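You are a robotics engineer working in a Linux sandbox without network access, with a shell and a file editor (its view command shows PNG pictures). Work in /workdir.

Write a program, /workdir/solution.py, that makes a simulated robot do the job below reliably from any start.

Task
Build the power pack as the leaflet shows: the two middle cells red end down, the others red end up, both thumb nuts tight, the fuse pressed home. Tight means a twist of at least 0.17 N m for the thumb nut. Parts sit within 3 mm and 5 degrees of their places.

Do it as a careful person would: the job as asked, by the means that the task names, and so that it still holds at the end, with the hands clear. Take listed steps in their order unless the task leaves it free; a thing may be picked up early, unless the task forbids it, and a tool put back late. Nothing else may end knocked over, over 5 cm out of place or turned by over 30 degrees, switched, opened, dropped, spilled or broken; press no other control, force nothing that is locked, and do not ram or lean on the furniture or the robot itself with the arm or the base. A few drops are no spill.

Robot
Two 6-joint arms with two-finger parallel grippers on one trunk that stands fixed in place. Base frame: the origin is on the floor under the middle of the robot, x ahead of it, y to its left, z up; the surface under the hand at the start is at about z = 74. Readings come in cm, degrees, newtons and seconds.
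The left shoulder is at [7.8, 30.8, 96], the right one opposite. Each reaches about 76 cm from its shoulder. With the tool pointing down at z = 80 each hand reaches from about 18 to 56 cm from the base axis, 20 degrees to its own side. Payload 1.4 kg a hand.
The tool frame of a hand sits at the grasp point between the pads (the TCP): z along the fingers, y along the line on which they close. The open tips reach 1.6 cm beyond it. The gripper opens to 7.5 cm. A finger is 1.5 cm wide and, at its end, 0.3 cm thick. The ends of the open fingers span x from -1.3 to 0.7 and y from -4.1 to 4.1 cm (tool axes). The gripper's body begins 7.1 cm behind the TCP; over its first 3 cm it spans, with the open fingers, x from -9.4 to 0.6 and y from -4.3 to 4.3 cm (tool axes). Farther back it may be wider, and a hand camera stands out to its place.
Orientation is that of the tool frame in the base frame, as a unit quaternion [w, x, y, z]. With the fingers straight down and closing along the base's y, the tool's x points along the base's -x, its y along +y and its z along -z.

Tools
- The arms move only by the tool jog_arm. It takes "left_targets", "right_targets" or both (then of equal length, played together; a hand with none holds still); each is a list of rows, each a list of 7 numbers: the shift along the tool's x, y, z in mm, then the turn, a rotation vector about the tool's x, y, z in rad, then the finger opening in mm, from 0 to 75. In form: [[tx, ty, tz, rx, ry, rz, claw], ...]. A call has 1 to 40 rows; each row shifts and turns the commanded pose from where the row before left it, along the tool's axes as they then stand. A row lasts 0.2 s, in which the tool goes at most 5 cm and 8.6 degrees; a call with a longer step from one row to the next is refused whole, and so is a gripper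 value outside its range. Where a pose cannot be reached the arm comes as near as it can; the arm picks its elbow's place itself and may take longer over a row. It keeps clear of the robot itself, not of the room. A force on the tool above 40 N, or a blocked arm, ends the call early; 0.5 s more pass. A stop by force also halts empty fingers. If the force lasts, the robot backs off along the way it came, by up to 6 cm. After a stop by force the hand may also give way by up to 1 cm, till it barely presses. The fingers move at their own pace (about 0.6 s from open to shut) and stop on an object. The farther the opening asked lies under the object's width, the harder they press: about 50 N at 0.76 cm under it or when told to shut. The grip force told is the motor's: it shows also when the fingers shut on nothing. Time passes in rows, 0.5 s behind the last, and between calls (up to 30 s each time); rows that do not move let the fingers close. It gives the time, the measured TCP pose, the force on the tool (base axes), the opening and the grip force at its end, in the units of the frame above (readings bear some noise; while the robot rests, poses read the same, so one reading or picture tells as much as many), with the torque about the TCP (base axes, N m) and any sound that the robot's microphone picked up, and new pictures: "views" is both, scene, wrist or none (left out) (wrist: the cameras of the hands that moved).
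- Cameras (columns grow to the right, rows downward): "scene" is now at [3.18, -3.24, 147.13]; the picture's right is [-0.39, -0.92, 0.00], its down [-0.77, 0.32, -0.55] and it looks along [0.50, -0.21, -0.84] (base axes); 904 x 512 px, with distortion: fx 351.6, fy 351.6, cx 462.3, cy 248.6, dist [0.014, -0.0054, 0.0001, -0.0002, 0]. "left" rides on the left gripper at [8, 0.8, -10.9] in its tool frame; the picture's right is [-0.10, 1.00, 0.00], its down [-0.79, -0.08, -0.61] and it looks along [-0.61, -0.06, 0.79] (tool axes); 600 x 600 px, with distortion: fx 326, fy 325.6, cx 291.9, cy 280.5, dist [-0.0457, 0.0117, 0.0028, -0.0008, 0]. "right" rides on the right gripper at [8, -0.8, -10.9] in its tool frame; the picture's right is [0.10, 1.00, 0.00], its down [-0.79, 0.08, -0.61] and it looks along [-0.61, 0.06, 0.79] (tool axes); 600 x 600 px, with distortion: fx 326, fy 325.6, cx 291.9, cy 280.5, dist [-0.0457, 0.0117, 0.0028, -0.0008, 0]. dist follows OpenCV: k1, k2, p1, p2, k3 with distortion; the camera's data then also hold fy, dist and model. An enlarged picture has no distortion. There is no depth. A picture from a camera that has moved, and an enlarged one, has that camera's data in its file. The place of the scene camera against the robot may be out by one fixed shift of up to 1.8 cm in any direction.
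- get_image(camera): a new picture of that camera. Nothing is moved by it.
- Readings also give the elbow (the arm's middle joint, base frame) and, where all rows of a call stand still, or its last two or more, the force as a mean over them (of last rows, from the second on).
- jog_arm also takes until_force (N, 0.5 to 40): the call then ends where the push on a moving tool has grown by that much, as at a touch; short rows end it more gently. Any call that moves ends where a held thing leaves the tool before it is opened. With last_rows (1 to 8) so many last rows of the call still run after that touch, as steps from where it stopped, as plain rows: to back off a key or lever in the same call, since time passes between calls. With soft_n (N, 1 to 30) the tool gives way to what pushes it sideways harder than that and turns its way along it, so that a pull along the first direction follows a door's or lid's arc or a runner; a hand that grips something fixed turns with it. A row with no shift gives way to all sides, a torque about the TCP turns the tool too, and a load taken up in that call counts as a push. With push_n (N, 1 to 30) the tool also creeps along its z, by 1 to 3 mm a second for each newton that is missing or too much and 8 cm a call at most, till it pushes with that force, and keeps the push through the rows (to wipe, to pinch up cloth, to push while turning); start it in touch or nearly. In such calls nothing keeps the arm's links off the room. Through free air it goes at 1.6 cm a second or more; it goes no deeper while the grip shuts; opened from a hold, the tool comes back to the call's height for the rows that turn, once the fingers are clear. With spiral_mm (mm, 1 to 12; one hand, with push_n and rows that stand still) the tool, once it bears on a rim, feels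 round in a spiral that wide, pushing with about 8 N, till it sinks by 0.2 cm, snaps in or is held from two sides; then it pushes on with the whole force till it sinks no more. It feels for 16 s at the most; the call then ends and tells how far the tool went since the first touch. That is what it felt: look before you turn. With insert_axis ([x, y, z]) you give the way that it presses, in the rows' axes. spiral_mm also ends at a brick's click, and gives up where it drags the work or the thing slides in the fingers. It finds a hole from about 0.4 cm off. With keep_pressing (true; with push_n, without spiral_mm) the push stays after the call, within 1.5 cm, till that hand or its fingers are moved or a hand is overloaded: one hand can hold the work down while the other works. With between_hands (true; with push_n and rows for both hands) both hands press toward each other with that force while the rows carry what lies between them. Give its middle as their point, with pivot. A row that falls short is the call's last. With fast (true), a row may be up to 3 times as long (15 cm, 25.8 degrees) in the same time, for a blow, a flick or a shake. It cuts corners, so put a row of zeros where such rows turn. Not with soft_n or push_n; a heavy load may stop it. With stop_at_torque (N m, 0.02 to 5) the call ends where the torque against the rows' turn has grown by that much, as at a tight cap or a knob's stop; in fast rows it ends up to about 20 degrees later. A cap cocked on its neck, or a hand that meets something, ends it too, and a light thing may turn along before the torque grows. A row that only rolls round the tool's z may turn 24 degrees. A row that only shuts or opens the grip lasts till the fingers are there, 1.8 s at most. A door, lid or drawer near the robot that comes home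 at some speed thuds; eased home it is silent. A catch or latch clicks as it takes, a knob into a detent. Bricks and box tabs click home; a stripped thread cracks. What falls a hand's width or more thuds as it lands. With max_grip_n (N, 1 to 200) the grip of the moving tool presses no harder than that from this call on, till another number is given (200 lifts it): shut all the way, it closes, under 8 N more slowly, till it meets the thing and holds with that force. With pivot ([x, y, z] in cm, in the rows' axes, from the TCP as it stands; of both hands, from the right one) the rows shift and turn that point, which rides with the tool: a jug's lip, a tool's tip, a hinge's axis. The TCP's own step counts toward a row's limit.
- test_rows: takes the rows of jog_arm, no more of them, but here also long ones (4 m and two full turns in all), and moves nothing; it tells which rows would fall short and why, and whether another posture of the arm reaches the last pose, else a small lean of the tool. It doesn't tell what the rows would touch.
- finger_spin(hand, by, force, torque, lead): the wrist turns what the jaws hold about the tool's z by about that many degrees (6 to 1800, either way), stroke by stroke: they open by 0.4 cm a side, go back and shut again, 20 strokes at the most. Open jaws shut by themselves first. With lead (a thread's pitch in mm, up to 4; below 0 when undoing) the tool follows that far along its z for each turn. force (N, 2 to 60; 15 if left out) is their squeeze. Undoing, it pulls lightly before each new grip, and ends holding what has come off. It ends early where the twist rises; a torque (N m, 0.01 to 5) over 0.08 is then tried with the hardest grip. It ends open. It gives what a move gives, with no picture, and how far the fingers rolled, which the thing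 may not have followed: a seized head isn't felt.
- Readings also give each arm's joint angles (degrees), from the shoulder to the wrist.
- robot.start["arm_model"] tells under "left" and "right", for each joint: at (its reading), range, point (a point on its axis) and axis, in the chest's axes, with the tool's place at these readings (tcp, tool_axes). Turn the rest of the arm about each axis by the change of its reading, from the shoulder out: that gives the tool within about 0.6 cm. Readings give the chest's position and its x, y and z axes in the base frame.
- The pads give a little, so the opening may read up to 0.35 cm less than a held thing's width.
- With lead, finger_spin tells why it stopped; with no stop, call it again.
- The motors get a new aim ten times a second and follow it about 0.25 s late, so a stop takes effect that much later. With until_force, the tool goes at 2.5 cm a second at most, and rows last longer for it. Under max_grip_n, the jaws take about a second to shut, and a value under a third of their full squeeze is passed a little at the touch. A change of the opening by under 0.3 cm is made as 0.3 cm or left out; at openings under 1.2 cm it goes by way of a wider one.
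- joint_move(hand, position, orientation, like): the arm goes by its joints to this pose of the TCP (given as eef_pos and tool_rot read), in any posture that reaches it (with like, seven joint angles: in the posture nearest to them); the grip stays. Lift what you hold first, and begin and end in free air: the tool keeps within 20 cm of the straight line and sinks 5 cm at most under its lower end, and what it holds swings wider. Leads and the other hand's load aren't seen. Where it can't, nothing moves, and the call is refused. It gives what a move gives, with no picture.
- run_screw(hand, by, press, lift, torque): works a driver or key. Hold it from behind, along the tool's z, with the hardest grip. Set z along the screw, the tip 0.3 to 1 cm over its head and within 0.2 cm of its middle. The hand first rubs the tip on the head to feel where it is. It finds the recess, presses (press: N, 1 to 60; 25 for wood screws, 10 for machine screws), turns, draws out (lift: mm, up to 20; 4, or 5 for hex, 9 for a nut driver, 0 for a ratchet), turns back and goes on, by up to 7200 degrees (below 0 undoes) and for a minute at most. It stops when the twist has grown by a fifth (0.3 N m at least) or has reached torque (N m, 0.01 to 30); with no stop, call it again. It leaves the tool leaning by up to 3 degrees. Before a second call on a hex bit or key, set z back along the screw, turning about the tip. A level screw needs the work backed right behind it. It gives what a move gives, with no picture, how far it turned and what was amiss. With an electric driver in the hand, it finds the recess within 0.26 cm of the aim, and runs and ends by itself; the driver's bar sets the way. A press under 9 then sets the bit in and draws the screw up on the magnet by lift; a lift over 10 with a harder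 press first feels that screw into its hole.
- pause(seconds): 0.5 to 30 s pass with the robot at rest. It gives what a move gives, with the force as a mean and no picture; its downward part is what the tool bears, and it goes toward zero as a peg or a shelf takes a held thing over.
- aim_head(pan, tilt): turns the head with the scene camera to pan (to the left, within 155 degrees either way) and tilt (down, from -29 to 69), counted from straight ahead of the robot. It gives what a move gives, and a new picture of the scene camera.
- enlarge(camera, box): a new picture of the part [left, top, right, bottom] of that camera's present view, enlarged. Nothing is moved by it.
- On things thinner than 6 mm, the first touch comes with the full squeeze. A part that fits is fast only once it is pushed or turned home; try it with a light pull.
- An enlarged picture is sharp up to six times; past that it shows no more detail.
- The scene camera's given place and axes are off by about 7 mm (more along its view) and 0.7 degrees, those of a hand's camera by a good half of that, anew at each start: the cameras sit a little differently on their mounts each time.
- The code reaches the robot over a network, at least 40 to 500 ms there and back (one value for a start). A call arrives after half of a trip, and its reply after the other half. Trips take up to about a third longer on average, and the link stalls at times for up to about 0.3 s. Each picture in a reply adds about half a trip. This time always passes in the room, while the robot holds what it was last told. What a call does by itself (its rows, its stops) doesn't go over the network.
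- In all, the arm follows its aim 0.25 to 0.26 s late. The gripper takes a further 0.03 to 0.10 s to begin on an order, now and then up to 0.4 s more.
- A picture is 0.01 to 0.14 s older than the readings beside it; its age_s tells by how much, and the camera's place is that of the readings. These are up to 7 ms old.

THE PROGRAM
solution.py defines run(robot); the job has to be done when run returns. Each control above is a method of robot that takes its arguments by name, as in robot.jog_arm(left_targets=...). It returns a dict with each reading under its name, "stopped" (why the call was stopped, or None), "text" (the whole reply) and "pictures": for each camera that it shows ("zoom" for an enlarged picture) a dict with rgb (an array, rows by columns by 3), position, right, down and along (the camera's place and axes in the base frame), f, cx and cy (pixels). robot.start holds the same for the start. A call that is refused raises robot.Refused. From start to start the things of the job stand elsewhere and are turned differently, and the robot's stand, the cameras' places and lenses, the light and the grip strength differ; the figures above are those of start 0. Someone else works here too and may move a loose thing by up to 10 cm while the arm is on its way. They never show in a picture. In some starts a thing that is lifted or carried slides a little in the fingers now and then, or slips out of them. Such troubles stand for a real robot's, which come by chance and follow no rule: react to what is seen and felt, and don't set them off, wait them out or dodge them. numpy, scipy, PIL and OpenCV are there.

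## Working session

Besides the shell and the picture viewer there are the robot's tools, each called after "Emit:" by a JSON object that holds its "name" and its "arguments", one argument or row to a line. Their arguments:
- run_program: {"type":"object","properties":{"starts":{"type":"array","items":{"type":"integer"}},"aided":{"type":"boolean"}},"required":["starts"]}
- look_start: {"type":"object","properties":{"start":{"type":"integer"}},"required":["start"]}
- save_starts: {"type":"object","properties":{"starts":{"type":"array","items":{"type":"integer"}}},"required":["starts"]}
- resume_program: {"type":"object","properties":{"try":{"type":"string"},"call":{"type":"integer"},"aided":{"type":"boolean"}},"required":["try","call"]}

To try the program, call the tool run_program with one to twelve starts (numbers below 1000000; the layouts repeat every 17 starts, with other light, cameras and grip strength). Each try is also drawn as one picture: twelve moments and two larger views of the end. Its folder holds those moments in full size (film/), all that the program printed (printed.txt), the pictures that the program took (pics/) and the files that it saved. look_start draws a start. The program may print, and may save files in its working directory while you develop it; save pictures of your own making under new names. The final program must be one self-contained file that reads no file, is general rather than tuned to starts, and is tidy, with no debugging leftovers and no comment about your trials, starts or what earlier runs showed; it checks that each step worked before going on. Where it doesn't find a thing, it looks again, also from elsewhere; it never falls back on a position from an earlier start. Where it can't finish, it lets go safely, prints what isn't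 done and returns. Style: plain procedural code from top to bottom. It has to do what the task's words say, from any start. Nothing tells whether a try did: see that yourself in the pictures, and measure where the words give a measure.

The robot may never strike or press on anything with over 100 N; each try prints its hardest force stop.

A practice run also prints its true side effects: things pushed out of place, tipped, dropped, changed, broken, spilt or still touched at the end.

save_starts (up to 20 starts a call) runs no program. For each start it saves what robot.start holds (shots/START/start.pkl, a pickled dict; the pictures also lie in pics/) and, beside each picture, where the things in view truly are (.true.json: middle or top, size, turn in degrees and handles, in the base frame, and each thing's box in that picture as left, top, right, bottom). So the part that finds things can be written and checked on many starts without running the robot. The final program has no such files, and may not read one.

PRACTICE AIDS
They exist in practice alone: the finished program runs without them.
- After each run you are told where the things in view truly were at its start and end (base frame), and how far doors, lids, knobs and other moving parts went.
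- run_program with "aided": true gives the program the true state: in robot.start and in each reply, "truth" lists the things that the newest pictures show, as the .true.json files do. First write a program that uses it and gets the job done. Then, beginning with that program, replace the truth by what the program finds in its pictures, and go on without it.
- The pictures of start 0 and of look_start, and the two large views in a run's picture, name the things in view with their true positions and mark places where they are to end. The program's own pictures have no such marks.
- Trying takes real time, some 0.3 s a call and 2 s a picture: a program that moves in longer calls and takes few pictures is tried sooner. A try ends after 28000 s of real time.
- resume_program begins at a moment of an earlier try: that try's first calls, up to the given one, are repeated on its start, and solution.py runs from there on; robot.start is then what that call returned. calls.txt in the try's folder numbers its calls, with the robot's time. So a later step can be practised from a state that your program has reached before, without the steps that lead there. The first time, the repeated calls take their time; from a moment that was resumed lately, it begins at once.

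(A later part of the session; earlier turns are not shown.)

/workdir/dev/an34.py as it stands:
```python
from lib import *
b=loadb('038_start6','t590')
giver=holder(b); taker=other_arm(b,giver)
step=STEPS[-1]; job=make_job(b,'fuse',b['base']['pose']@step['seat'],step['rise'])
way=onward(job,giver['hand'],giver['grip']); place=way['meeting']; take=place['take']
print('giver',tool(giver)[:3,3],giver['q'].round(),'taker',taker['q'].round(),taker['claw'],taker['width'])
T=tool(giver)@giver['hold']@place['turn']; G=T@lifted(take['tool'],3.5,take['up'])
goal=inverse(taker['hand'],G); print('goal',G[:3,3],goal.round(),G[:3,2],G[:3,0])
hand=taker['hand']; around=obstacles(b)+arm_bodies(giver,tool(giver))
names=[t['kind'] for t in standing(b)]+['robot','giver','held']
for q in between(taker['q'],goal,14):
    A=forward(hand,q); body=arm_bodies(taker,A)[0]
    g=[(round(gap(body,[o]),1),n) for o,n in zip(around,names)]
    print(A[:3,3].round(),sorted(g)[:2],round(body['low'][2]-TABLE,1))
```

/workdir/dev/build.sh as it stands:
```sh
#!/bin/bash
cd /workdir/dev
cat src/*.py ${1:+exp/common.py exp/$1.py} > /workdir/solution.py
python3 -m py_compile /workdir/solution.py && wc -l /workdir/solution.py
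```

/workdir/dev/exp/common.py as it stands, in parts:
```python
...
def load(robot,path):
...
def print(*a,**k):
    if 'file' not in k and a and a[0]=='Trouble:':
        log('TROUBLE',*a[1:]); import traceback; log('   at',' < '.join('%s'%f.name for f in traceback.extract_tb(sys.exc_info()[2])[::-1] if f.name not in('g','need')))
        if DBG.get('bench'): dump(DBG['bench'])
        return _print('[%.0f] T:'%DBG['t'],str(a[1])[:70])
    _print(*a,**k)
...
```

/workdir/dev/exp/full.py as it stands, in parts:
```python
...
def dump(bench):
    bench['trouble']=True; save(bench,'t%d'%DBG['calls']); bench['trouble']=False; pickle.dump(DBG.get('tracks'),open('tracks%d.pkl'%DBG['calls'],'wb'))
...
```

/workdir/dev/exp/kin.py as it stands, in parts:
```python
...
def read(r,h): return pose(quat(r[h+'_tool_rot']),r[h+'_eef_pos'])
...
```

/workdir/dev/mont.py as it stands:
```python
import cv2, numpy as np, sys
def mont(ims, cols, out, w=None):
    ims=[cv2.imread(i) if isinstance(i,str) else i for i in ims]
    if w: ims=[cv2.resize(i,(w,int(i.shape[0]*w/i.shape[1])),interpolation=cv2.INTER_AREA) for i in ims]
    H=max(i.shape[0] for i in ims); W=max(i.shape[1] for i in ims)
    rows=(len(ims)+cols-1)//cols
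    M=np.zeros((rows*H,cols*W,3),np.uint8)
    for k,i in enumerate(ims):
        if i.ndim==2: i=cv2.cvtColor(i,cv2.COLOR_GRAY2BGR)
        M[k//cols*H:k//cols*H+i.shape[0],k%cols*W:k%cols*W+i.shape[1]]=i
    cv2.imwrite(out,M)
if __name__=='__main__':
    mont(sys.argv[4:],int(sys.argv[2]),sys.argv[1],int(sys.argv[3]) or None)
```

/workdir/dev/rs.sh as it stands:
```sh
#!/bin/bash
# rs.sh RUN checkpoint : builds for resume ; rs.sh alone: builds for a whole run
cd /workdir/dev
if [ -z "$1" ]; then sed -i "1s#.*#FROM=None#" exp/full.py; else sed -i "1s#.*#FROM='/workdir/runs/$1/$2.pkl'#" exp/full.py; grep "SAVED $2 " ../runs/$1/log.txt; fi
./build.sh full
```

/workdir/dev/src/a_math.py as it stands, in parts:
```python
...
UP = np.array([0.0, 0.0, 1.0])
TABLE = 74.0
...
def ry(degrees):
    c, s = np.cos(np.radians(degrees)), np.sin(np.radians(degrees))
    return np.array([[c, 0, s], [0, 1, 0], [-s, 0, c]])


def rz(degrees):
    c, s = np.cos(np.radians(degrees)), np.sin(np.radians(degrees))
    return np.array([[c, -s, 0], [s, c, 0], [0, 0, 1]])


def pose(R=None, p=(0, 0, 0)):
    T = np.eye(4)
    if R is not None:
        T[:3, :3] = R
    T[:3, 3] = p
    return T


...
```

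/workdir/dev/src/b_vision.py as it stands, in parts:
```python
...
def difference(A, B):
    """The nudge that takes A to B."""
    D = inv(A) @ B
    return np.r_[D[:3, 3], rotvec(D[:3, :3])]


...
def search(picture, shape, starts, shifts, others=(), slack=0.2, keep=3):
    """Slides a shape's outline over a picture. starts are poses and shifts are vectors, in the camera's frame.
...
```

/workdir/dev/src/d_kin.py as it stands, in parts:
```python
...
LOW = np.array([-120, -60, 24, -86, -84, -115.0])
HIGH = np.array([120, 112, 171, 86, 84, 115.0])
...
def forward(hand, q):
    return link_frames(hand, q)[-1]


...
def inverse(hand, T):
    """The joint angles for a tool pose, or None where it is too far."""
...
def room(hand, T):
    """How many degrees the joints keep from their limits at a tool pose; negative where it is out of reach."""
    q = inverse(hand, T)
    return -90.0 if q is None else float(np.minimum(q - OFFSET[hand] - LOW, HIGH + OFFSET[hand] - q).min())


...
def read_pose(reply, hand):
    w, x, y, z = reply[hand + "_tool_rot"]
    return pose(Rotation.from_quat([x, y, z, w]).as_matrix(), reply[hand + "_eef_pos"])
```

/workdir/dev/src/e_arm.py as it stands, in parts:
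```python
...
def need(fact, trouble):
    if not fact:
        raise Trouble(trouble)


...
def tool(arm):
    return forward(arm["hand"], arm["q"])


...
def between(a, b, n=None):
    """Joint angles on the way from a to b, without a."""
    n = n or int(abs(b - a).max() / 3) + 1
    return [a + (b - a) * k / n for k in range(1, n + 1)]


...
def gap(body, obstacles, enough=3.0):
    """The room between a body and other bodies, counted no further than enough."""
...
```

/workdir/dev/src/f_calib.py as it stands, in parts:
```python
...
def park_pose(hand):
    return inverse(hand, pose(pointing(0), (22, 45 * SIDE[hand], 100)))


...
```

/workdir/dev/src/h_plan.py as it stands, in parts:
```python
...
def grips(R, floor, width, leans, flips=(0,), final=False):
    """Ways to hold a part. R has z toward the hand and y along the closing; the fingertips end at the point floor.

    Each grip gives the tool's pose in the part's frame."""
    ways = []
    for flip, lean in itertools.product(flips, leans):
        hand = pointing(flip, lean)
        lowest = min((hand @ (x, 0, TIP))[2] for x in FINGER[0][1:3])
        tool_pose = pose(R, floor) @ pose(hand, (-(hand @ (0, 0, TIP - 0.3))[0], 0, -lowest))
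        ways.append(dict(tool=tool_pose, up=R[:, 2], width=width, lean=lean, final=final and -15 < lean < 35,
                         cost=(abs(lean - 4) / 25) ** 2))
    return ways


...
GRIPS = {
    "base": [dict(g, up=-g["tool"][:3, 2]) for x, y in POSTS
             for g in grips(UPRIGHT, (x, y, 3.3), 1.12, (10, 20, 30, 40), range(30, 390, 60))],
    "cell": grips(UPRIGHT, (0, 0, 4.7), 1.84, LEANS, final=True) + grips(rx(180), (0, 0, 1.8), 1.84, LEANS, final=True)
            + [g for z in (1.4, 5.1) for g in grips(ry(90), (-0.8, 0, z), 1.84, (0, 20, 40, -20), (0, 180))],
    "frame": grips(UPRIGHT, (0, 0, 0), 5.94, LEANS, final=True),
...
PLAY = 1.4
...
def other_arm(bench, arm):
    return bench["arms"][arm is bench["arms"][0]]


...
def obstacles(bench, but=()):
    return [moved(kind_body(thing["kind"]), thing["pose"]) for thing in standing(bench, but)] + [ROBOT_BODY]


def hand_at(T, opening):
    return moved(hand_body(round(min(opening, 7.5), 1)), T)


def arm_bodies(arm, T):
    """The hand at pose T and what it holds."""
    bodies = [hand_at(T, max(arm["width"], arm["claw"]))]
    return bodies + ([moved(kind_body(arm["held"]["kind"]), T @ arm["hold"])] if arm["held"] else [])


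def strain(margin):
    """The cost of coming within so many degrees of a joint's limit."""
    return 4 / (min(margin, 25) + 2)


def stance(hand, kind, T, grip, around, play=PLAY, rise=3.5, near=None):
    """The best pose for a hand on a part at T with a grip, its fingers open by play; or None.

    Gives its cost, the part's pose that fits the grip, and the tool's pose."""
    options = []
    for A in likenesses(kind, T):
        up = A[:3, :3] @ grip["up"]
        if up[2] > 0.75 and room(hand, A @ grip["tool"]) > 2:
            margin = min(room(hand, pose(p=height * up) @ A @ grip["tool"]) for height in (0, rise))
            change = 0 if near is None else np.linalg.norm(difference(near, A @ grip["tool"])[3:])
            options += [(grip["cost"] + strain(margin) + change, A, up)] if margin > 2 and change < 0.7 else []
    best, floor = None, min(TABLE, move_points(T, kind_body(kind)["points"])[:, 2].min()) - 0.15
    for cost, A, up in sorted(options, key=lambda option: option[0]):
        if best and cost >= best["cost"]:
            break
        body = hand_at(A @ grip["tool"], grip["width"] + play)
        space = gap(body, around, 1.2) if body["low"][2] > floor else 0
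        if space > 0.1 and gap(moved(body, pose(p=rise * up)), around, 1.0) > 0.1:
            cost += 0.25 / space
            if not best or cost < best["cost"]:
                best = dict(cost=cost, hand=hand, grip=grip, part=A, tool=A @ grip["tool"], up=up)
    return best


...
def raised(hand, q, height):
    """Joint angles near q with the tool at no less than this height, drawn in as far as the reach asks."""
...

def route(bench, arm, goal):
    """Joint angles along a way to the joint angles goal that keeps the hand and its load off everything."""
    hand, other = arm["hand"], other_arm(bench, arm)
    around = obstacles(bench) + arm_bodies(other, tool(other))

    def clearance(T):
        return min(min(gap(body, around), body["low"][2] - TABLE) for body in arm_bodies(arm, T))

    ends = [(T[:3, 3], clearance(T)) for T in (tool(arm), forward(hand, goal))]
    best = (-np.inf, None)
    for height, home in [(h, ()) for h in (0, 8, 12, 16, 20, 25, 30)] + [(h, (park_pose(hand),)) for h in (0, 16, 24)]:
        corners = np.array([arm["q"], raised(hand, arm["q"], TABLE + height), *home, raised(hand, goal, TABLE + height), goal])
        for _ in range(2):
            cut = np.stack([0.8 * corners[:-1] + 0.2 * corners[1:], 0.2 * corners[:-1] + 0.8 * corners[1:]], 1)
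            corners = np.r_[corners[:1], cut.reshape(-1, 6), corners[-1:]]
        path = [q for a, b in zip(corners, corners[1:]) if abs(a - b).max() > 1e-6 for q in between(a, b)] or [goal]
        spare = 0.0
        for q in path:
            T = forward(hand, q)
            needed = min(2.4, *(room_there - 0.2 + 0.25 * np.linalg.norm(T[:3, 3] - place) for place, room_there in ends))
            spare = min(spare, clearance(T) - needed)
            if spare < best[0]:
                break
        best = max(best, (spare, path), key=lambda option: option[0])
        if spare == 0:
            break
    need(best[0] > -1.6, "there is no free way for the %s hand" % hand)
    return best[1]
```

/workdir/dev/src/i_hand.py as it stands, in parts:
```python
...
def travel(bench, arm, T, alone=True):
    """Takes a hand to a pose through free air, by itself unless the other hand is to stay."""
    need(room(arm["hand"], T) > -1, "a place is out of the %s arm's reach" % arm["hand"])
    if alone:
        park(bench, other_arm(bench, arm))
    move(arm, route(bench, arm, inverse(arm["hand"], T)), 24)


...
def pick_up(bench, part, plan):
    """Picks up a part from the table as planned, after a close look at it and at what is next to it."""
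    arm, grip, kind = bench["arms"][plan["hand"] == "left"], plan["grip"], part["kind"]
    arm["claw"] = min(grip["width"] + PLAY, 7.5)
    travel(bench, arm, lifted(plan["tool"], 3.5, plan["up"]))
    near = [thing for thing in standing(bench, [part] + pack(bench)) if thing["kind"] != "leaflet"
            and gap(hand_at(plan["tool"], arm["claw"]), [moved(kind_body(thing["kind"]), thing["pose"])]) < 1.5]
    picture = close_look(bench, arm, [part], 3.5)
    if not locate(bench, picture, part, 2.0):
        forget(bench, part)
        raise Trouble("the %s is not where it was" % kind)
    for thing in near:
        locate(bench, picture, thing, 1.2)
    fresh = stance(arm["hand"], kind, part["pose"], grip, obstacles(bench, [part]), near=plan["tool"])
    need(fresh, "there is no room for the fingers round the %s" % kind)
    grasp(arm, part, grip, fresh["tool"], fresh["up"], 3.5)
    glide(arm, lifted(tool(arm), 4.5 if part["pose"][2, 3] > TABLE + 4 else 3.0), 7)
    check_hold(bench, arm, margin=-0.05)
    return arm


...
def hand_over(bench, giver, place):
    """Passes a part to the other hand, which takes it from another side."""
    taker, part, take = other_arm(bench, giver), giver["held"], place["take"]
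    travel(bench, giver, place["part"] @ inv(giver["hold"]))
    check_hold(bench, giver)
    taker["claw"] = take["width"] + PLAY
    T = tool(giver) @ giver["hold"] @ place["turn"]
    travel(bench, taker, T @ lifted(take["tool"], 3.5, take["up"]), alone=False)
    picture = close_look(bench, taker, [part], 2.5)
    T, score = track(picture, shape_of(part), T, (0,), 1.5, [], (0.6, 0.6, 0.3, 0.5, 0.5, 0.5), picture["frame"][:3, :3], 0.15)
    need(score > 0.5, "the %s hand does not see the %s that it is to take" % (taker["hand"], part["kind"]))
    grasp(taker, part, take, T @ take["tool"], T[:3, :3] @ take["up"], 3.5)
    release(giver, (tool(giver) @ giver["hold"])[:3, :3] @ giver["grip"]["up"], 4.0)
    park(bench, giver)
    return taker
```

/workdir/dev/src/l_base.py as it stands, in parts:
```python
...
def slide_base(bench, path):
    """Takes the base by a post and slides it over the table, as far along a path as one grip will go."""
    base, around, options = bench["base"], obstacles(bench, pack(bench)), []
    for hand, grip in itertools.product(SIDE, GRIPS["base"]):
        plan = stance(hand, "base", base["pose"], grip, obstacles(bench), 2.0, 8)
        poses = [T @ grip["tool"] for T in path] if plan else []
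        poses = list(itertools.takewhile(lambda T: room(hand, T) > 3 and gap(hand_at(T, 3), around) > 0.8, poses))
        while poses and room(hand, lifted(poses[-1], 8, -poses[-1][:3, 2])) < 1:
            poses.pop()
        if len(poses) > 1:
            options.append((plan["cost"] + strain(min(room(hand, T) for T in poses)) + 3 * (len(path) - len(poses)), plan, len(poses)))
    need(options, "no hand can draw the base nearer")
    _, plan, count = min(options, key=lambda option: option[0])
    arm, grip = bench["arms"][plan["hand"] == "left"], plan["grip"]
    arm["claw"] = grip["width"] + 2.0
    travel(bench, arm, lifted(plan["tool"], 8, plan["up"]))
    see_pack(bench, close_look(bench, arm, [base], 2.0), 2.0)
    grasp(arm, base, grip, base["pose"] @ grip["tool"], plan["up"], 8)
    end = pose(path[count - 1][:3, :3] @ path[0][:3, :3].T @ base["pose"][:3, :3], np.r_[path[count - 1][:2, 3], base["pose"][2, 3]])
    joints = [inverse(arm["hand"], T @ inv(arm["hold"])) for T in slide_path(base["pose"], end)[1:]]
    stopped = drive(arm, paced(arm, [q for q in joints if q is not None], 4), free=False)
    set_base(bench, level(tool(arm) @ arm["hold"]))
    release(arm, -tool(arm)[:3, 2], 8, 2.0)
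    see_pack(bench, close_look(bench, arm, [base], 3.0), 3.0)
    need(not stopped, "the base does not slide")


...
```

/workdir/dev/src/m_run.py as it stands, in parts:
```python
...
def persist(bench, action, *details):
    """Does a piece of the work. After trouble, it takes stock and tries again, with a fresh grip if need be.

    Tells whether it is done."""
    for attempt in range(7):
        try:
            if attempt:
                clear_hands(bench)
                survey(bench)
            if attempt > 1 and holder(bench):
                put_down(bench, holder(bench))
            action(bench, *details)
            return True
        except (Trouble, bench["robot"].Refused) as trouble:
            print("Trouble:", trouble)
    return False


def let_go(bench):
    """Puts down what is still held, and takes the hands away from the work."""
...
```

```bash
cd /workdir/dev; cat > exp/probe2.py <<'EOF'
def run(robot):
    hand='right'; A=read_pose(robot.start,hand); out=[]
    def row(A,B):
        d=difference(A,B); return [*(10*d[:3]).tolist(),*d[3:].tolist(),50.]
    for y,z,swing,dip,roll in itertools.product((-5,2,8),(92,100),(0,30,60),(10,40),(0,120,240)):
        R=rz(swing)@ry(90+dip)@rz(roll); xs=[x for x in np.arange(36,5,-1.5) if room(hand,pose(R,(x,y,z)))>1]
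        if len(xs)<3 or xs[-1]>22 or xs[0]<26: continue
        qs=between(inverse(hand,A),inverse(hand,pose(R,(xs[0],y,z))),12)
        Ts=[A]+[forward(hand,q) for q in qs]+[pose(R,(x,y,z)) for x in xs]
        try: r=robot.test_rows(right_targets=[row(a,b) for a,b in zip(Ts,Ts[1:])])
        except robot.Refused as e: r=dict(text='REFUSED '+str(e))
        out.append(dict(y=y,z=z,R=R,xs=xs,text=r['text']))
    pickle.dump(out,open('probe.pkl','wb')); print(len(out))
EOF
./build.sh probe2
```

```text
2206 /workdir/solution.py
```

Emit:
{"name": "run_program", "arguments": {
  "starts": [0]
}}

```text
start 0: the program ran to its end; ended at 14 s after 60 calls; force stops 0; side effects: none; picture: runs/039_start0/film.png
truly, at the start (base frame, cm): pack base middle [49.3, -1.8, 78.9], turned -88.0 degrees; cell middle [55.1, 30.1, 77.2], turned -114.0 degrees; cell middle [55.4, 16.2, 77.6], turned -85.0 degrees; cell middle [61.6, -5.3, 77.2], turned -59.0 degrees; cell middle [49.6, 20.3, 77.6], turned -85.0 degrees; cell middle [50.0, 15.7, 77.6], turned -85.0 degrees; cell middle [35.2, 14.9, 77.2], turned -122.0 degrees; spacer frame middle [42.1, 16.6, 74.4], turned -90.0 degrees; wide contact cap middle [35.0, -27.5, 74.6], turned -86.0 degrees; narrow contact cap middle [60.2, -35.5, 74.6], turned -81.0 degrees; protection board middle [43.4, -33.5, 75.4], turned -89.0 degrees; thumb nut middle [39.4, -1.3, 74.7], turned -172.0 degrees; thumb nut middle [38.4, -16.9, 74.7], turned 147.0 degrees; fuse middle [53.7, -41.5, 74.4], turned -51.0 degrees; blue plug middle [38.1, 41.5, 74.6], turned -90.0 degrees; white plug middle [37.9, 37.0, 74.6], turned -90.0 degrees
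truly, at the end (base frame, cm): pack base middle [49.3, -1.8, 78.9], turned -88.0 degrees; cell middle [55.1, 30.1, 77.2], turned -114.0 degrees; cell middle [55.4, 16.2, 77.6], turned -85.0 degrees; cell middle [61.6, -5.3, 77.2], turned -59.0 degrees; cell middle [49.6, 20.3, 77.6], turned -85.0 degrees; cell middle [50.0, 15.7, 77.6], turned -85.0 degrees; cell middle [35.2, 14.9, 77.2], turned -122.0 degrees; spacer frame middle [42.1, 16.6, 74.4], turned -90.0 degrees; wide contact cap middle [35.0, -27.5, 74.6], turned -86.0 degrees; narrow contact cap middle [60.2, -35.5, 74.6], turned -81.0 degrees; protection board middle [43.4, -33.5, 75.4], turned -89.0 degrees; thumb nut middle [39.4, -1.3, 74.7], turned -172.0 degrees; thumb nut middle [38.4, -16.9, 74.7], turned 147.0 degrees; fuse middle [53.7, -41.5, 74.4], turned -51.0 degrees; blue plug middle [38.1, 41.5, 74.6], turned -90.0 degrees; white plug middle [37.9, 37.0, 74.6], turned -90.0 degrees
60
```

```bash
cd /workdir/dev; cat > an35.py <<'EOF'
from lib import *
import re
out=pickle.load(open('/workdir/runs/039_start0/probe.pkl','rb'))
print(set(re.sub(r'[-\d.]+','#',o['text'])[:260] for o in out))
for o in out:
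    m=re.search(r'[Rr]ows? (\d+)',o['text']); 
    k=int(m.group(1))-13 if m and 'short' in o['text'] else None
    x=o['xs'][-1] if k is None else o['xs'][min(max(k,0),len(o['xs'])-1)]
    b=hand_at(pose(o['R'],(x,o['y'],o['z'])),5); P=b['points']; P=P[abs(P[:,1])<9]
    print(o['y'],o['z'],k,x,'minx(|y|<9)',P[P[:,0].argmin()].round() if len(P) else None,'low',b['low'].round(), o['text'][:0])
EOF
python3 an35.py | cut -c1-900
```

```text
{"right hand would fall short: row #, #, #, #, # (row #: the arm would meet the robot's body; short by # cm and # degrees; no clear posture reaches the last pose from here; it does with the tool turned by [#, #, #] degrees about the base axes)", "right hand would fall short: row #, #, #, #, #, #, #, #, #, #, #, # (row #: the arm would meet the robot's body; short by # cm and # degrees; no clear posture reaches the last pose from here; it does with the tool turned by [#, #, #] degrees about the base axe", "right hand would fall short: row #, #, #, #, #, # (row #: the arm would meet the robot's body; short by # cm and # degrees; no clear posture reaches the last pose from here; it does with the tool turned by [#, #, #] degrees about the base axes)", "right hand would fall short: row #, #, #, # (row #: the arm would meet the robot's body; short by # cm and # degrees; no clear posture reache
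-5 92 4 30.0 minx(|y|<9) [ 2. -8. 96.] low [  2. -11.  84.] 
-5 92 7 25.5 minx(|y|<9) [-4.  0. 88.] low [ -4. -15.  84.] 
-5 92 17 10.5 minx(|y|<9) [-12.  -8. 109.] low [-12. -11.  90.] 
-5 92 13 16.5 minx(|y|<9) [-11.   0. 103.] low [-11. -15.  89.] 
-5 92 5 28.5 minx(|y|<9) [11. -9. 94.] low [  2. -24.  84.] 
-5 92 17 10.5 minx(|y|<9) [ -7.  -9. 115.] low [-11. -21.  90.] 
-5 92 14 15.0 minx(|y|<9) [-10.  -8. 108.] low [-12. -20.  89.] 
-5 92 None 6.0 minx(|y|<9) [ -2.  -9. 111.] low [-10. -27.  90.] 
-5 92 None 19.5 minx(|y|<9) [  7.  -7. 102.] low [  4. -32.  89.] 
-5 100 None 21.0 minx(|y|<9) [ -7.  -8. 104.] low [ -7. -11.  92.] 
-5 100 11 19.5 minx(|y|<9) [-10.   0.  96.] low [-10. -15.  92.] 
-5 100 None 12.0 minx(|y|<9) [-10.  -8. 117.] low [-10. -11.  98.] 
-5 100 13 16.5 minx(|y|<9) [-11.   0. 111.] low [-11. -15.  97.] 
-5 100 None 10.5 minx(|y|<9) [ -7.  -9. 102.] low [-16. -24.  92.] 
-5 100 12 15.0 minx(|y|<9) [-14.  -9. 105.] low [-14. -22.  92.] 
-5 100 18 9.0 minx(|y|<9) [ -8.  -9. 123.] low [-12. -21.  98.] 
-5 100 14 15.0 minx(|y|<9) [-10.  -8. 116.] low [-12. -20.  97.] 
-5 100 None 7.5 minx(|y|<9) [ -1.  -8. 101.] low [-11. -32.  92.] 
-5 100 None 6.0 minx(|y|<9) [ -2.  -9. 119.] low [-10. -27.  98.] 
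-5 100 None 19.5 minx(|y|<9) [  7.  -7. 110.] low [  4. -32.  97.] 
2 92 4 30.0 minx(|y|<9) [ 2. -3. 96.] low [ 2. -4. 84.] 
2 92 7 25.5 minx(|y|<9) [-4.  7. 88.] low [-4. -8. 84.] 
2 92 15 13.5 minx(|y|<9) [ -9.  -3. 109.] low [-9. -4. 90.] 
2 92 15 13.5 minx(|y|<9) [-14.   7. 103.] low [-14.  -8.  89.] 
2 92 5 28.5 minx(|y|<9) [ 2. -7. 97.] low [  2. -17.  84.] 
2 92 7 25.5 minx(|y|<9) [-4. -2. 96.] low [ -4. -15.  84.] 
2 92 18 9.0 minx(|y|<9) [-12.  -4. 110.] low [-12. -14.  90.] 
2 92 14 15.0 minx(|y|<9) [-12.  -6. 103.] low [-12. -13.  89.] 
2 92 9 22.5 minx(|y|<9) [10. -9. 94.] low [  4. -25.  84.] 
2 92 20 6.0 minx(|y|<9) [ -7.  -9. 117.] low [-10. -20.  90.] 
2 100 None 19.5 minx(|y|<9) [ -8.  -3. 104.] low [-8. -4. 92.] 
2 100 None 19.5 minx(|y|<9) [-10.   7.  96.] low [-10.  -8.  92.] 
2 100 15 13.5 minx(|y|<9) [ -9.  -3. 117.] low [-9. -4. 98.] 
2 100 15 13.5 minx(|y|<9) [-14.   7. 111.] low [-14.  -8.  97.] 
2 100 15 13.5 minx(|y|<9) [-13.  -7. 105.] low [-13. -17.  92.] 
2 100 13 16.5 minx(|y|<9) [-13.  -2. 104.] low [-13. -15.  92.] 
2 100 18 9.0 minx(|y|<9) [-12.  -4. 118.] low [-12. -14.  98.] 
2 100 14 15.0 minx(|y|<9) [-12.  -6. 111.] low [-12. -13.  97.] 
2 100 20 6.0 minx(|y|<9) [ -7.  -9. 102.] low [-13. -25.  92.] 
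2 100 20 6.0 minx(|y|<9) [ -7.  -9. 125.] low [-10. -20.  98.] 
8 92 4 30.0 minx(|y|<9) [ 2.  3. 96.] low [ 2.  2. 84.] 
8 92 7 25.5 minx(|y|<9) [-3.  8. 90.] low [-4. -2. 84.] 
8 92 18 9.0 minx(|y|<9) [-13.   3. 109.] low [-13.   2.  90.] 
8 92 15 13.5 minx(|y|<9) [-12.   8. 105.] low [-14.  -2.  89.] 
8 92 5 28.5 minx(|y|<9) [ 2. -1. 97.] low [  2. -11.  84.] 
8 92 6 27.0 minx(|y|<9) [-2.  4. 96.] low [-2. -9. 84.] 
8 92 16 12.0 minx(|y|<9) [ -9.   2. 110.] low [-9. -8. 90.] 
8 92 13 16.5 minx(|y|<9) [-10.  -0. 103.] low [-10.  -7.  89.] 
8 92 9 22.5 minx(|y|<9) [ 6. -9. 95.] low [  4. -19.  84.] 
8 92 20 6.0 minx(|y|<9) [-10.  -8. 110.] low [-10. -14.  90.] 
8 100 None 19.5 minx(|y|<9) [ -8.   3. 104.] low [-8.  2. 92.] 
8 100 11 19.5 minx(|y|<9) [-9.  8. 98.] low [-10.  -2.  92.] 
8 100 None 13.5 minx(|y|<9) [ -9.   3. 117.] low [-9.  2. 98.] 
8 100 None 15.0 minx(|y|<9) [-11.   8. 113.] low [-12.  -2.  97.] 
8 100 15 13.5 minx(|y|<9) [-13.  -1. 105.] low [-13. -11.  92.] 
8 100 12 18.0 minx(|y|<9) [-11.   4. 104.] low [-11.  -9.  92.] 
8 100 16 12.0 minx(|y|<9) [ -9.   2. 118.] low [-9. -8. 98.] 
8 100 13 16.5 minx(|y|<9) [-10.  -0. 111.] low [-10.  -7.  97.] 
8 100 19 7.5 minx(|y|<9) [ -9.  -9. 103.] low [-11. -19.  92.] 
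8 100 20 6.0 minx(|y|<9) [-10.  -8. 118.] low [-10. -14.  98.] 
```

```bash
cd /workdir/dev; python3 - <<'EOF'
s=open('src/h_plan.py').read()
a=s.index('def route(')
s=s[:a]+'''def backed(hand, q, distance):
    """Joint angles with the tool drawn back along its fingers, by this distance or as far as it reaches."""
    poses = [forward(hand, q) @ pose(p=-back * UP) for back in np.linspace(distance, 0, 4)]
    return next((inverse(hand, T) for T in poses if room(hand, T) > 1), q)


def detours(hand, start, goal):
    """The corners, in joint angles, of ways from start to goal: over the top, by the parking place, and round about."""
    for back, home in ((0, ()), (0, (park_pose(hand),)), (8, ())):
        a, b = (backed(hand, q, back) for q in (start, goal))
        for height in (0, 16, 24) if home else (0, 8, 12, 16, 20, 25, 30):
            yield start, a, raised(hand, a, TABLE + height), *home, raised(hand, b, TABLE + height), b, goal
    for swerve in np.random.default_rng(0).normal(0, 22, (150, 6)):
        by = np.clip((a + b) / 2 + swerve, LOW + 9, HIGH - 9)
        if forward(hand, by)[2, 3] > TABLE + 16 and forward(hand, by)[0, 3] > 18:
            yield start, a, by, b, goal


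def route(bench, arm, goal):
    """Joint angles along a way to the joint angles goal that keeps the hand and its load off everything."""
    hand, other = arm["hand"], other_arm(bench, arm)
    around = obstacles(bench) + arm_bodies(other, tool(other))

    def clearance(T):
        return min(min(gap(body, around), body["low"][2] - TABLE) for body in arm_bodies(arm, T))

    ends = [(T[:3, 3], clearance(T)) for T in (tool(arm), forward(hand, goal))]
    best = (-np.inf, None)
    for tried, corners in enumerate(map(np.array, detours(hand, arm["q"], goal))):
        for _ in range(2):
            cut = np.stack([0.8 * corners[:-1] + 0.2 * corners[1:], 0.2 * corners[:-1] + 0.8 * corners[1:]], 1)
            corners = np.r_[corners[:1], cut.reshape(-1, 6), corners[-1:]]
        path = [q for a, b in zip(corners, corners[1:]) if abs(a - b).max() > 1e-6 for q in between(a, b)] or [goal]
        spare = 0.0
        for q in path:
            T = forward(hand, q)
            needed = min(2.4, *(room_there - 0.2 + 0.25 * np.linalg.norm(T[:3, 3] - place) for place, room_there in ends))
            spare = min(spare, clearance(T) - needed)
            if spare < best[0]:
                break
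        best = max(best, (spare, path), key=lambda option: option[0])
        if best[0] >= (0 if tried < 16 else -0.7):
            break
    need(best[0] > -1.6, "there is no free way for the %s hand" % hand)
    return best[1]
'''
open('src/h_plan.py','w').write(s)
EOF
cat >> an34.py <<'EOF'
t=time.time(); p=route(b,taker,goal); print(len(p),time.time()-t)
for q in p[::4]:
    A=forward(hand,q); body=arm_bodies(taker,A)[0]
    print(A[:3,3].round(),sorted([(round(gap(body,[o]),1),n) for o,n in zip(around,names)])[:1],q.round())
EOF
python3 an34.py | tail -22
```

```text
[36. 19. 97.] [(2.6, 'giver'), (2.8, 'held')] 20.4
[35. 15. 97.] [(1.3, 'giver'), (2.4, 'held')] 20.3
[33. 11. 97.] [(-0.7, 'giver'), (0.8, 'held')] 20.3
[31.  7. 97.] [(0.5, 'giver'), (1.5, 'held')] 20.1
[28.  3. 97.] [(0.0, 'giver'), (0.7, 'held')] 19.4
[24.  0. 97.] [(2.0, 'held'), (2.3, 'giver')] 18.8
59 0.30965542793273926
[ 22.  44. 100.] [(3.0, 'base')] [ 33.  -5. 105.  80.  -2.  36.]
[23. 43. 99.] [(3.0, 'base')] [ 23.  -4. 108.  79.  -8.  38.]
[24. 41. 99.] [(3.0, 'base')] [ 13.  -4. 110.  78. -14.  39.]
[26. 39. 98.] [(3.0, 'base')] [  1.  -3. 113.  77. -21.  41.]
[27. 37. 98.] [(3.0, 'base')] [-10.  -2. 116.  76. -28.  42.]
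[28. 34. 98.] [(3.0, 'base')] [-20.  -1. 117.  74. -34.  43.]
[30. 31. 99.] [(3.0, 'base')] [-31.  -0. 117.  73. -38.  43.]
[30. 26. 99.] [(3.0, 'base')] [-42.   1. 117.  72. -42.  43.]
[ 30.  21. 100.] [(2.9, 'giver')] [-53.   2. 116.  70. -45.  43.]
[ 29.  15. 100.] [(2.6, 'giver')] [-64.   4. 114.  68. -47.  41.]
[ 26.  10. 101.] [(3.0, 'base')] [-75.   5. 112.  66. -50.  40.]
[ 23.   5. 101.] [(3.0, 'base')] [-85.   7. 110.  64. -52.  40.]
[ 20.   1. 100.] [(3.0, 'base')] [-93.   8. 111.  56. -54.  43.]
[21.  0. 99.] [(3.0, 'base')] [-90.   9. 114.  46. -53.  50.]
[23.  0. 98.] [(2.7, 'held')] [-86.   9. 118.  38. -53.  56.]
```

```bash
cd /workdir/dev; grep -h -E "SEAT fuse|ENTER fuse|TEXT" ../runs/03[0-8]_*/log.txt | sed 's/  */ /g' | cut -c1-160 | head -30; python3 - <<'EOF'
import re
def sub(f,a,b):
    s=open(f).read(); assert a in s,(f,a); open(f,'w').write(s.replace(a,b))
sub('src/h_plan.py','cost=(abs(lean - 4) / 25) ** 2))','cost=(abs(lean - 4) / 25) ** 2, doubt=0.0))')
sub('src/h_plan.py','options += [(grip["cost"] + strain(margin) + change, A, up)] if margin > 2 and change < 0.7 else []',
 'options += [(grip["cost"] + grip["doubt"] + strain(margin) + change, A, up)] if margin > 2 and change < 0.7 else []')
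sub('src/i_hand.py','''    arm["claw"] = min(grip["width"] + PLAY, 7.5)
''','''    arm["claw"] = min(grip["width"] + PLAY, 7.5)
    bench["tried"].append(grip)
''')
sub('src/i_hand.py','''place["take"]
    travel(bench, giver''','''place["take"]
    bench["tried"].append(take)
    travel(bench, giver''')
sub('src/l_base.py','''    arm["claw"] = grip["width"] + 2.0
''','''    arm["claw"] = grip["width"] + 2.0
    bench["tried"].append(grip)
''')
sub('src/m_run.py','''    """Does a piece of the work. After trouble, it takes stock and tries again, with a fresh grip if need be.

    Tells whether it is done."""
    for attempt in range(7):
        try:
''','''    """Does a piece of the work. After trouble, it takes stock and tries again, and shuns the grips that have failed.

    Tells whether it is done."""
    for grip in itertools.chain(*GRIPS.values()):
        grip["doubt"] = 0.0
    for attempt in range(7):
        bench["tried"] = []
        try:
''')
sub('src/m_run.py','''            print("Trouble:", trouble)
    return False
''','''            print("Trouble:", trouble)
            for grip in bench["tried"]:
                grip["doubt"] += 0.6
    return False
''')
EOF
./rs.sh
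```

```text
[8|21] TEXT stops so far: 1
[9|23] TEXT stops so far: 1
[10|27] TEXT stops so far: 1
[11|31] TEXT stops so far: 1
[12|34] TEXT stops so far: 1
[13|38] TEXT stops so far: 1
[14|40] TEXT stops so far: 1
[15|42] TEXT stops so far: 1
[16|45] TEXT stops so far: 1
[17|47] TEXT stops so far: 1
[18|48] TEXT stops so far: 2
[19|50] TEXT stops so far: 2
[20|54] TEXT stops so far: 2
[21|58] TEXT stops so far: 2
[22|62] TEXT stops so far: 2
[23|65] TEXT stops so far: 2
[24|67] TEXT stops so far: 2
[25|70] TEXT stops so far: 2
[26|72] TEXT stops so far: 2
[27|74] TEXT stops so far: 2
[28|76] TEXT stops so far: 3, the hardest at 40 N
[29|78] TEXT stops so far: 3, the hardest at 40 N
[30|82] TEXT stops so far: 3, the hardest at 40 N
[575|1330] ENTER fuse [0 0] False [-0.09 0.01 1.18 0.03 0.27 0.31] [-2.8, 2.9, 1.3]
[583|1342] TEXT heard: snap
[594|1357] SEAT fuse [-0.07 0.02 0.27] tilt 0.7 [0.66, 0.66, 0.36, 1.0]
[514|1283] ENTER fuse [0 0] False [ 0.06 0.01 0.8 -0.68 -0.91 0.33] [-2.4, -0.3, 1.6]
[517|1290] TEXT heard: snap
[522|1298] SEAT fuse [0.12 0.01 0.18] tilt 0.5 [0.7, 0.98]
[173|482] TEXT left hand out of reach, approached as far as the arm can: row 5 (row 5: the arm would meet the robot's body; short by 0.3 cm and 0.0 degrees)
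2248 /workdir/solution.py
```

Emit:
{"name": "run_program", "arguments": {
  "starts": [34,37,38,39]
}}

```text
start 34: the program ran to its end; ended at 1396 s after 560 calls; force stops 0; side effects: none; picture: runs/040_start34/film.png
truly, at the start (base frame, cm): pack base middle [49.3, -1.8, 78.9], turned -88.0 degrees; cell middle [55.1, 30.1, 77.2], turned -114.0 degrees; cell middle [55.4, 16.2, 77.6], turned -85.0 degrees; cell middle [61.6, -5.3, 77.2], turned -59.0 degrees; cell middle [49.6, 20.3, 77.6], turned -85.0 degrees; cell middle [50.0, 15.7, 77.6], turned -85.0 degrees; cell middle [35.2, 14.9, 77.2], turned -122.0 degrees; spacer frame middle [42.1, 16.6, 74.4], turned -90.0 degrees; wide contact cap middle [35.0, -27.5, 74.6], turned -86.0 degrees; protection board middle [43.4, -33.5, 75.4], turned -89.0 degrees; thumb nut middle [39.4, -1.3, 74.7], turned -172.0 degrees; thumb nut middle [38.4, -16.9, 74.7], turned 147.0 degrees; fuse middle [53.7, -41.5, 74.4], turned -51.0 degrees; blue plug middle [38.1, 41.5, 74.6], turned -90.0 degrees; white plug middle [37.9, 37.0, 74.6], turned -90.0 degrees; purple plug middle [38.2, 32.5, 74.5], turned -90.0 degrees
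truly, at the end (base frame, cm): pack base middle [40.2, -6.3, 78.9], turned -101.0 degrees; cell middle [42.4, -3.9, 78.5], turned 153.0 degrees; cell middle [41.3, -9.2, 78.5], turned -122.0 degrees; cell middle [37.9, -8.6, 78.5], turned -25.0 degrees; cell middle [38.5, -5.9, 78.5], turned -85.0 degrees; cell middle [39.0, -3.2, 78.5], turned -172.0 degrees; cell middle [41.8, -6.6, 78.5], turned -27.0 degrees; spacer frame middle [40.1, -6.2, 80.6], turned -101.0 degrees; wide contact cap middle [40.4, -4.9, 81.7], turned -101.0 degrees; narrow contact cap middle [39.6, -9.0, 81.7], turned -100.0 degrees; protection board middle [40.1, -6.3, 82.4], turned -101.0 degrees; thumb nut middle [41.2, -0.8, 83.3], turned 122.0 degrees; thumb nut middle [39.1, -11.8, 83.3], turned -67.0 degrees; fuse middle [40.1, -6.4, 84.3], turned -101.0 degrees; blue plug middle [38.1, 41.5, 74.6], turned -90.0 degrees; white plug middle [37.9, 37.0, 74.6], turned -90.0 degrees
The pack is built.

start 37: the program ran to its end; ended at 1289 s after 537 calls; force stops 0; side effects: none; picture: runs/040_start37/film.png
truly, at the start (base frame, cm): pack base middle [44.0, -2.5, 78.9], turned -5.0 degrees; cell middle [54.5, 18.2, 77.2], turned 142.0 degrees; cell middle [42.7, 13.7, 77.6], turned -66.0 degrees; cell middle [44.6, 9.5, 77.6], turned -66.0 degrees; cell middle [35.9, 15.7, 77.6], turned -66.0 degrees; cell middle [37.8, 11.5, 77.6], turned -66.0 degrees; cell middle [26.3, -17.1, 77.2], turned 178.0 degrees; spacer frame middle [27.0, 12.4, 74.4], turned -101.0 degrees; wide contact cap middle [33.1, -35.3, 74.6], turned 83.0 degrees; narrow contact cap middle [29.8, -21.2, 74.6], turned 84.0 degrees; protection board middle [48.3, -26.8, 75.8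], turned 157.0 degrees; thumb nut middle [29.2, -9.3, 74.7], turned -67.0 degrees; thumb nut middle [24.2, -28.0, 74.7], turned -51.0 degrees; fuse middle [43.0, -16.3, 74.4], turned -83.0 degrees; board rest middle [44.1, -30.0, 75.0], turned -88.0 degrees; cell holder middle [40.2, 12.6, 74.8], turned -66.0 degrees
truly, at the end (base frame, cm): pack base middle [36.1, -4.2, 78.9], turned -36.0 degrees; cell middle [37.3, -7.2, 78.5], turned 95.0 degrees; cell middle [34.9, -1.2, 78.5], turned -111.0 degrees; cell middle [32.9, -3.9, 78.5], turned -6.0 degrees; cell middle [37.1, -2.8, 78.5], turned 37.0 degrees; cell middle [35.1, -5.5, 78.5], turned -112.0 degrees; cell middle [39.3, -4.4, 78.5], turned 113.0 degrees; spacer frame middle [36.1, -4.2, 80.6], turned -36.0 degrees; wide contact cap middle [35.0, -3.3, 81.7], turned -36.0 degrees; narrow contact cap middle [38.3, -5.8, 81.7], turned -36.0 degrees; protection board middle [36.0, -4.2, 82.4], turned -36.0 degrees; thumb nut middle [40.6, -7.5, 83.3], turned 94.0 degrees; thumb nut middle [31.6, -0.9, 83.3], turned 162.0 degrees; fuse middle [36.1, -4.2, 84.3], turned -37.0 degrees; blue plug middle [28.1, 36.5, 74.6], turned -90.0 degrees; white plug middle [27.9, 32.0, 74.6], turned -90.0 degrees
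[196] T: the right hand was stopped: stopped in row 6 (right hand): the held th
[519] T: the narrow cap is not where it was
The pack is built.

start 38: the program ran to its end; ended at 1865 s after 788 calls; force stops 0; side effects: none; picture: runs/040_start38/film.png
truly, at the start (base frame, cm): pack base middle [54.2, -0.5, 78.9], turned 159.0 degrees; cell middle [59.2, 24.6, 77.2], turned 85.0 degrees; cell middle [55.2, 14.8, 77.6], turned -90.0 degrees; cell middle [55.2, 10.2, 77.6], turned -90.0 degrees; cell middle [49.8, 19.4, 77.6], turned -90.0 degrees; cell middle [49.8, 14.8, 77.6], turned -90.0 degrees; cell middle [34.2, -8.1, 77.2], turned -114.0 degrees; spacer frame middle [38.2, 17.4, 74.4], turned -108.0 degrees; wide contact cap middle [52.3, -40.0, 74.6], turned 2.0 degrees; narrow contact cap middle [34.3, -15.1, 74.6], turned -119.0 degrees; protection board middle [55.0, -17.2, 76.2], turned 160.0 degrees; thumb nut middle [38.6, 5.9, 74.7], turned -77.0 degrees; thumb nut middle [41.4, -5.9, 74.7], turned -128.0 degrees; fuse middle [41.1, -30.7, 74.4], turned -139.0 degrees; blue plug middle [38.1, 41.5, 74.6], turned -90.0 degrees; white plug middle [37.9, 37.0, 74.6], turned -90.0 degrees
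truly, at the end (base frame, cm): pack base middle [38.1, -2.2, 78.9], turned 88.0 degrees; cell middle [39.8, -5.0, 78.5], turned -21.0 degrees; cell middle [36.6, 0.5, 78.5], turned -128.0 degrees; cell middle [40.0, 0.4, 78.5], turned -148.0 degrees; cell middle [39.8, -2.3, 78.5], turned -69.0 degrees; cell middle [36.4, -4.8, 78.5], turned -144.0 degrees; cell middle [36.5, -2.2, 78.5], turned 49.0 degrees; spacer frame middle [38.2, -2.2, 80.6], turned -92.0 degrees; wide contact cap middle [38.2, -3.5, 81.7], turned 87.0 degrees; narrow contact cap middle [38.3, 0.5, 81.7], turned -92.0 degrees; protection board middle [38.2, -2.1, 82.4], turned 88.0 degrees; thumb nut middle [38.3, 3.4, 83.3], turned 122.0 degrees; thumb nut middle [38.0, -7.8, 83.3], turned -93.0 degrees; fuse middle [38.2, -2.2, 84.3], turned 88.0 degrees; blue plug middle [38.1, 41.5, 74.6], turned -90.0 degrees; white plug middle [37.9, 37.0, 74.6], turned -90.0 degrees
[180] T: the fingers do not get round the board
[497] T: there is no room for the fingers round the cell
[791] T: the fingers do not get round the board
[818] T: the fingers do not get round the board
[845] T: the fingers do not get round the board
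[872] T: the fingers do not get round the board
[1578] T: the fingers do not get round the fuse
[1603] T: the fingers do not get round the fuse
[1651] T: the fingers do not get round the fuse
The pack is built.

start 39: the program ran to its end; ended at 172 s after 86 calls; force stops 0; side effects: bp board is still touched; picture: runs/040_start39/film.png
truly, at the start (base frame, cm): pack base middle [59.9, -2.5, 78.9], turned -84.0 degrees; cell middle [64.8, 15.1, 77.2], turned -48.0 degrees; cell middle [60.2, 14.7, 77.2], turned -79.0 degrees; cell middle [54.9, 12.1, 77.6], turned -90.0 degrees; cell middle [40.7, 24.1, 77.2], turned 64.0 degrees; cell middle [49.5, 16.7, 77.6], turned -90.0 degrees; cell middle [34.2, 7.6, 77.2], turned 117.0 degrees; spacer frame middle [34.4, 18.6, 74.4], turned 93.0 degrees; wide contact cap middle [40.8, -28.7, 74.6], turned -71.0 degrees; narrow contact cap middle [54.2, -36.0, 74.6], turned 173.0 degrees; protection board middle [41.7, 9.5, 75.4], turned 76.0 degrees; thumb nut middle [43.4, -10.7, 74.7], turned -44.0 degrees; thumb nut middle [41.1, -15.8, 74.7], turned -126.0 degrees; fuse middle [34.0, -13.0, 74.4], turned -175.0 degrees; blue plug middle [38.1, 41.5, 74.6], turned -90.0 degrees; white plug middle [37.9, 37.0, 74.6], turned -90.0 degrees
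truly, at the end (base frame, cm): pack base middle [59.9, -2.5, 78.9], turned -84.0 degrees; cell middle [64.8, 15.1, 77.2], turned -48.0 degrees; cell middle [60.2, 14.7, 77.2], turned -79.0 degrees; cell middle [54.9, 12.1, 77.6], turned -90.0 degrees; cell middle [40.7, 24.1, 77.2], turned 64.0 degrees; cell middle [49.5, 16.7, 77.6], turned -90.0 degrees; cell middle [34.2, 7.6, 77.2], turned 117.0 degrees; spacer frame middle [34.4, 18.6, 74.4], turned 93.0 degrees; wide contact cap middle [40.8, -28.7, 74.6], turned -71.0 degrees; narrow contact cap middle [54.2, -36.0, 74.6], turned 173.0 degrees; protection board middle [21.3, 46.0, 98.4], turned -179.0 degrees; thumb nut middle [43.4, -10.7, 74.7], turned -44.0 degrees; thumb nut middle [41.1, -15.8, 74.7], turned -126.0 degrees; fuse middle [34.0, -13.0, 74.4], turned -175.0 degrees; blue plug middle [38.1, 41.5, 74.6], turned -90.0 degrees; white plug middle [37.9, 37.0, 74.6], turned -90.0 degrees
[111] T: there is no place to put the board down
[123] T: there is no place to put the board down
[134] T: there is no place to put the board down
[141] T: there is no place to put the board down
[148] T: there is no place to put the board down
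[155] T: there is no place to put the board down
[162] T: there is no place to put the board down
[167] T: there is no place to put the board down
[170] T: there is no place to put the board down
[172] T: there is no place to put the board down
Not done: set up the base, fit the middle cell 1, fit the middle cell 2, fit the outer cell 1, fit the outer cell 2, fit the outer cell 3, fit the outer cell 4, fit the spacer frame, fit the wide cap, fit the narrow cap, fit the board, fit the thumb nut 1, tighten the thumb nut 1, fit the thumb nut 2, tighten the thumb nut 2, fit the fuse
```

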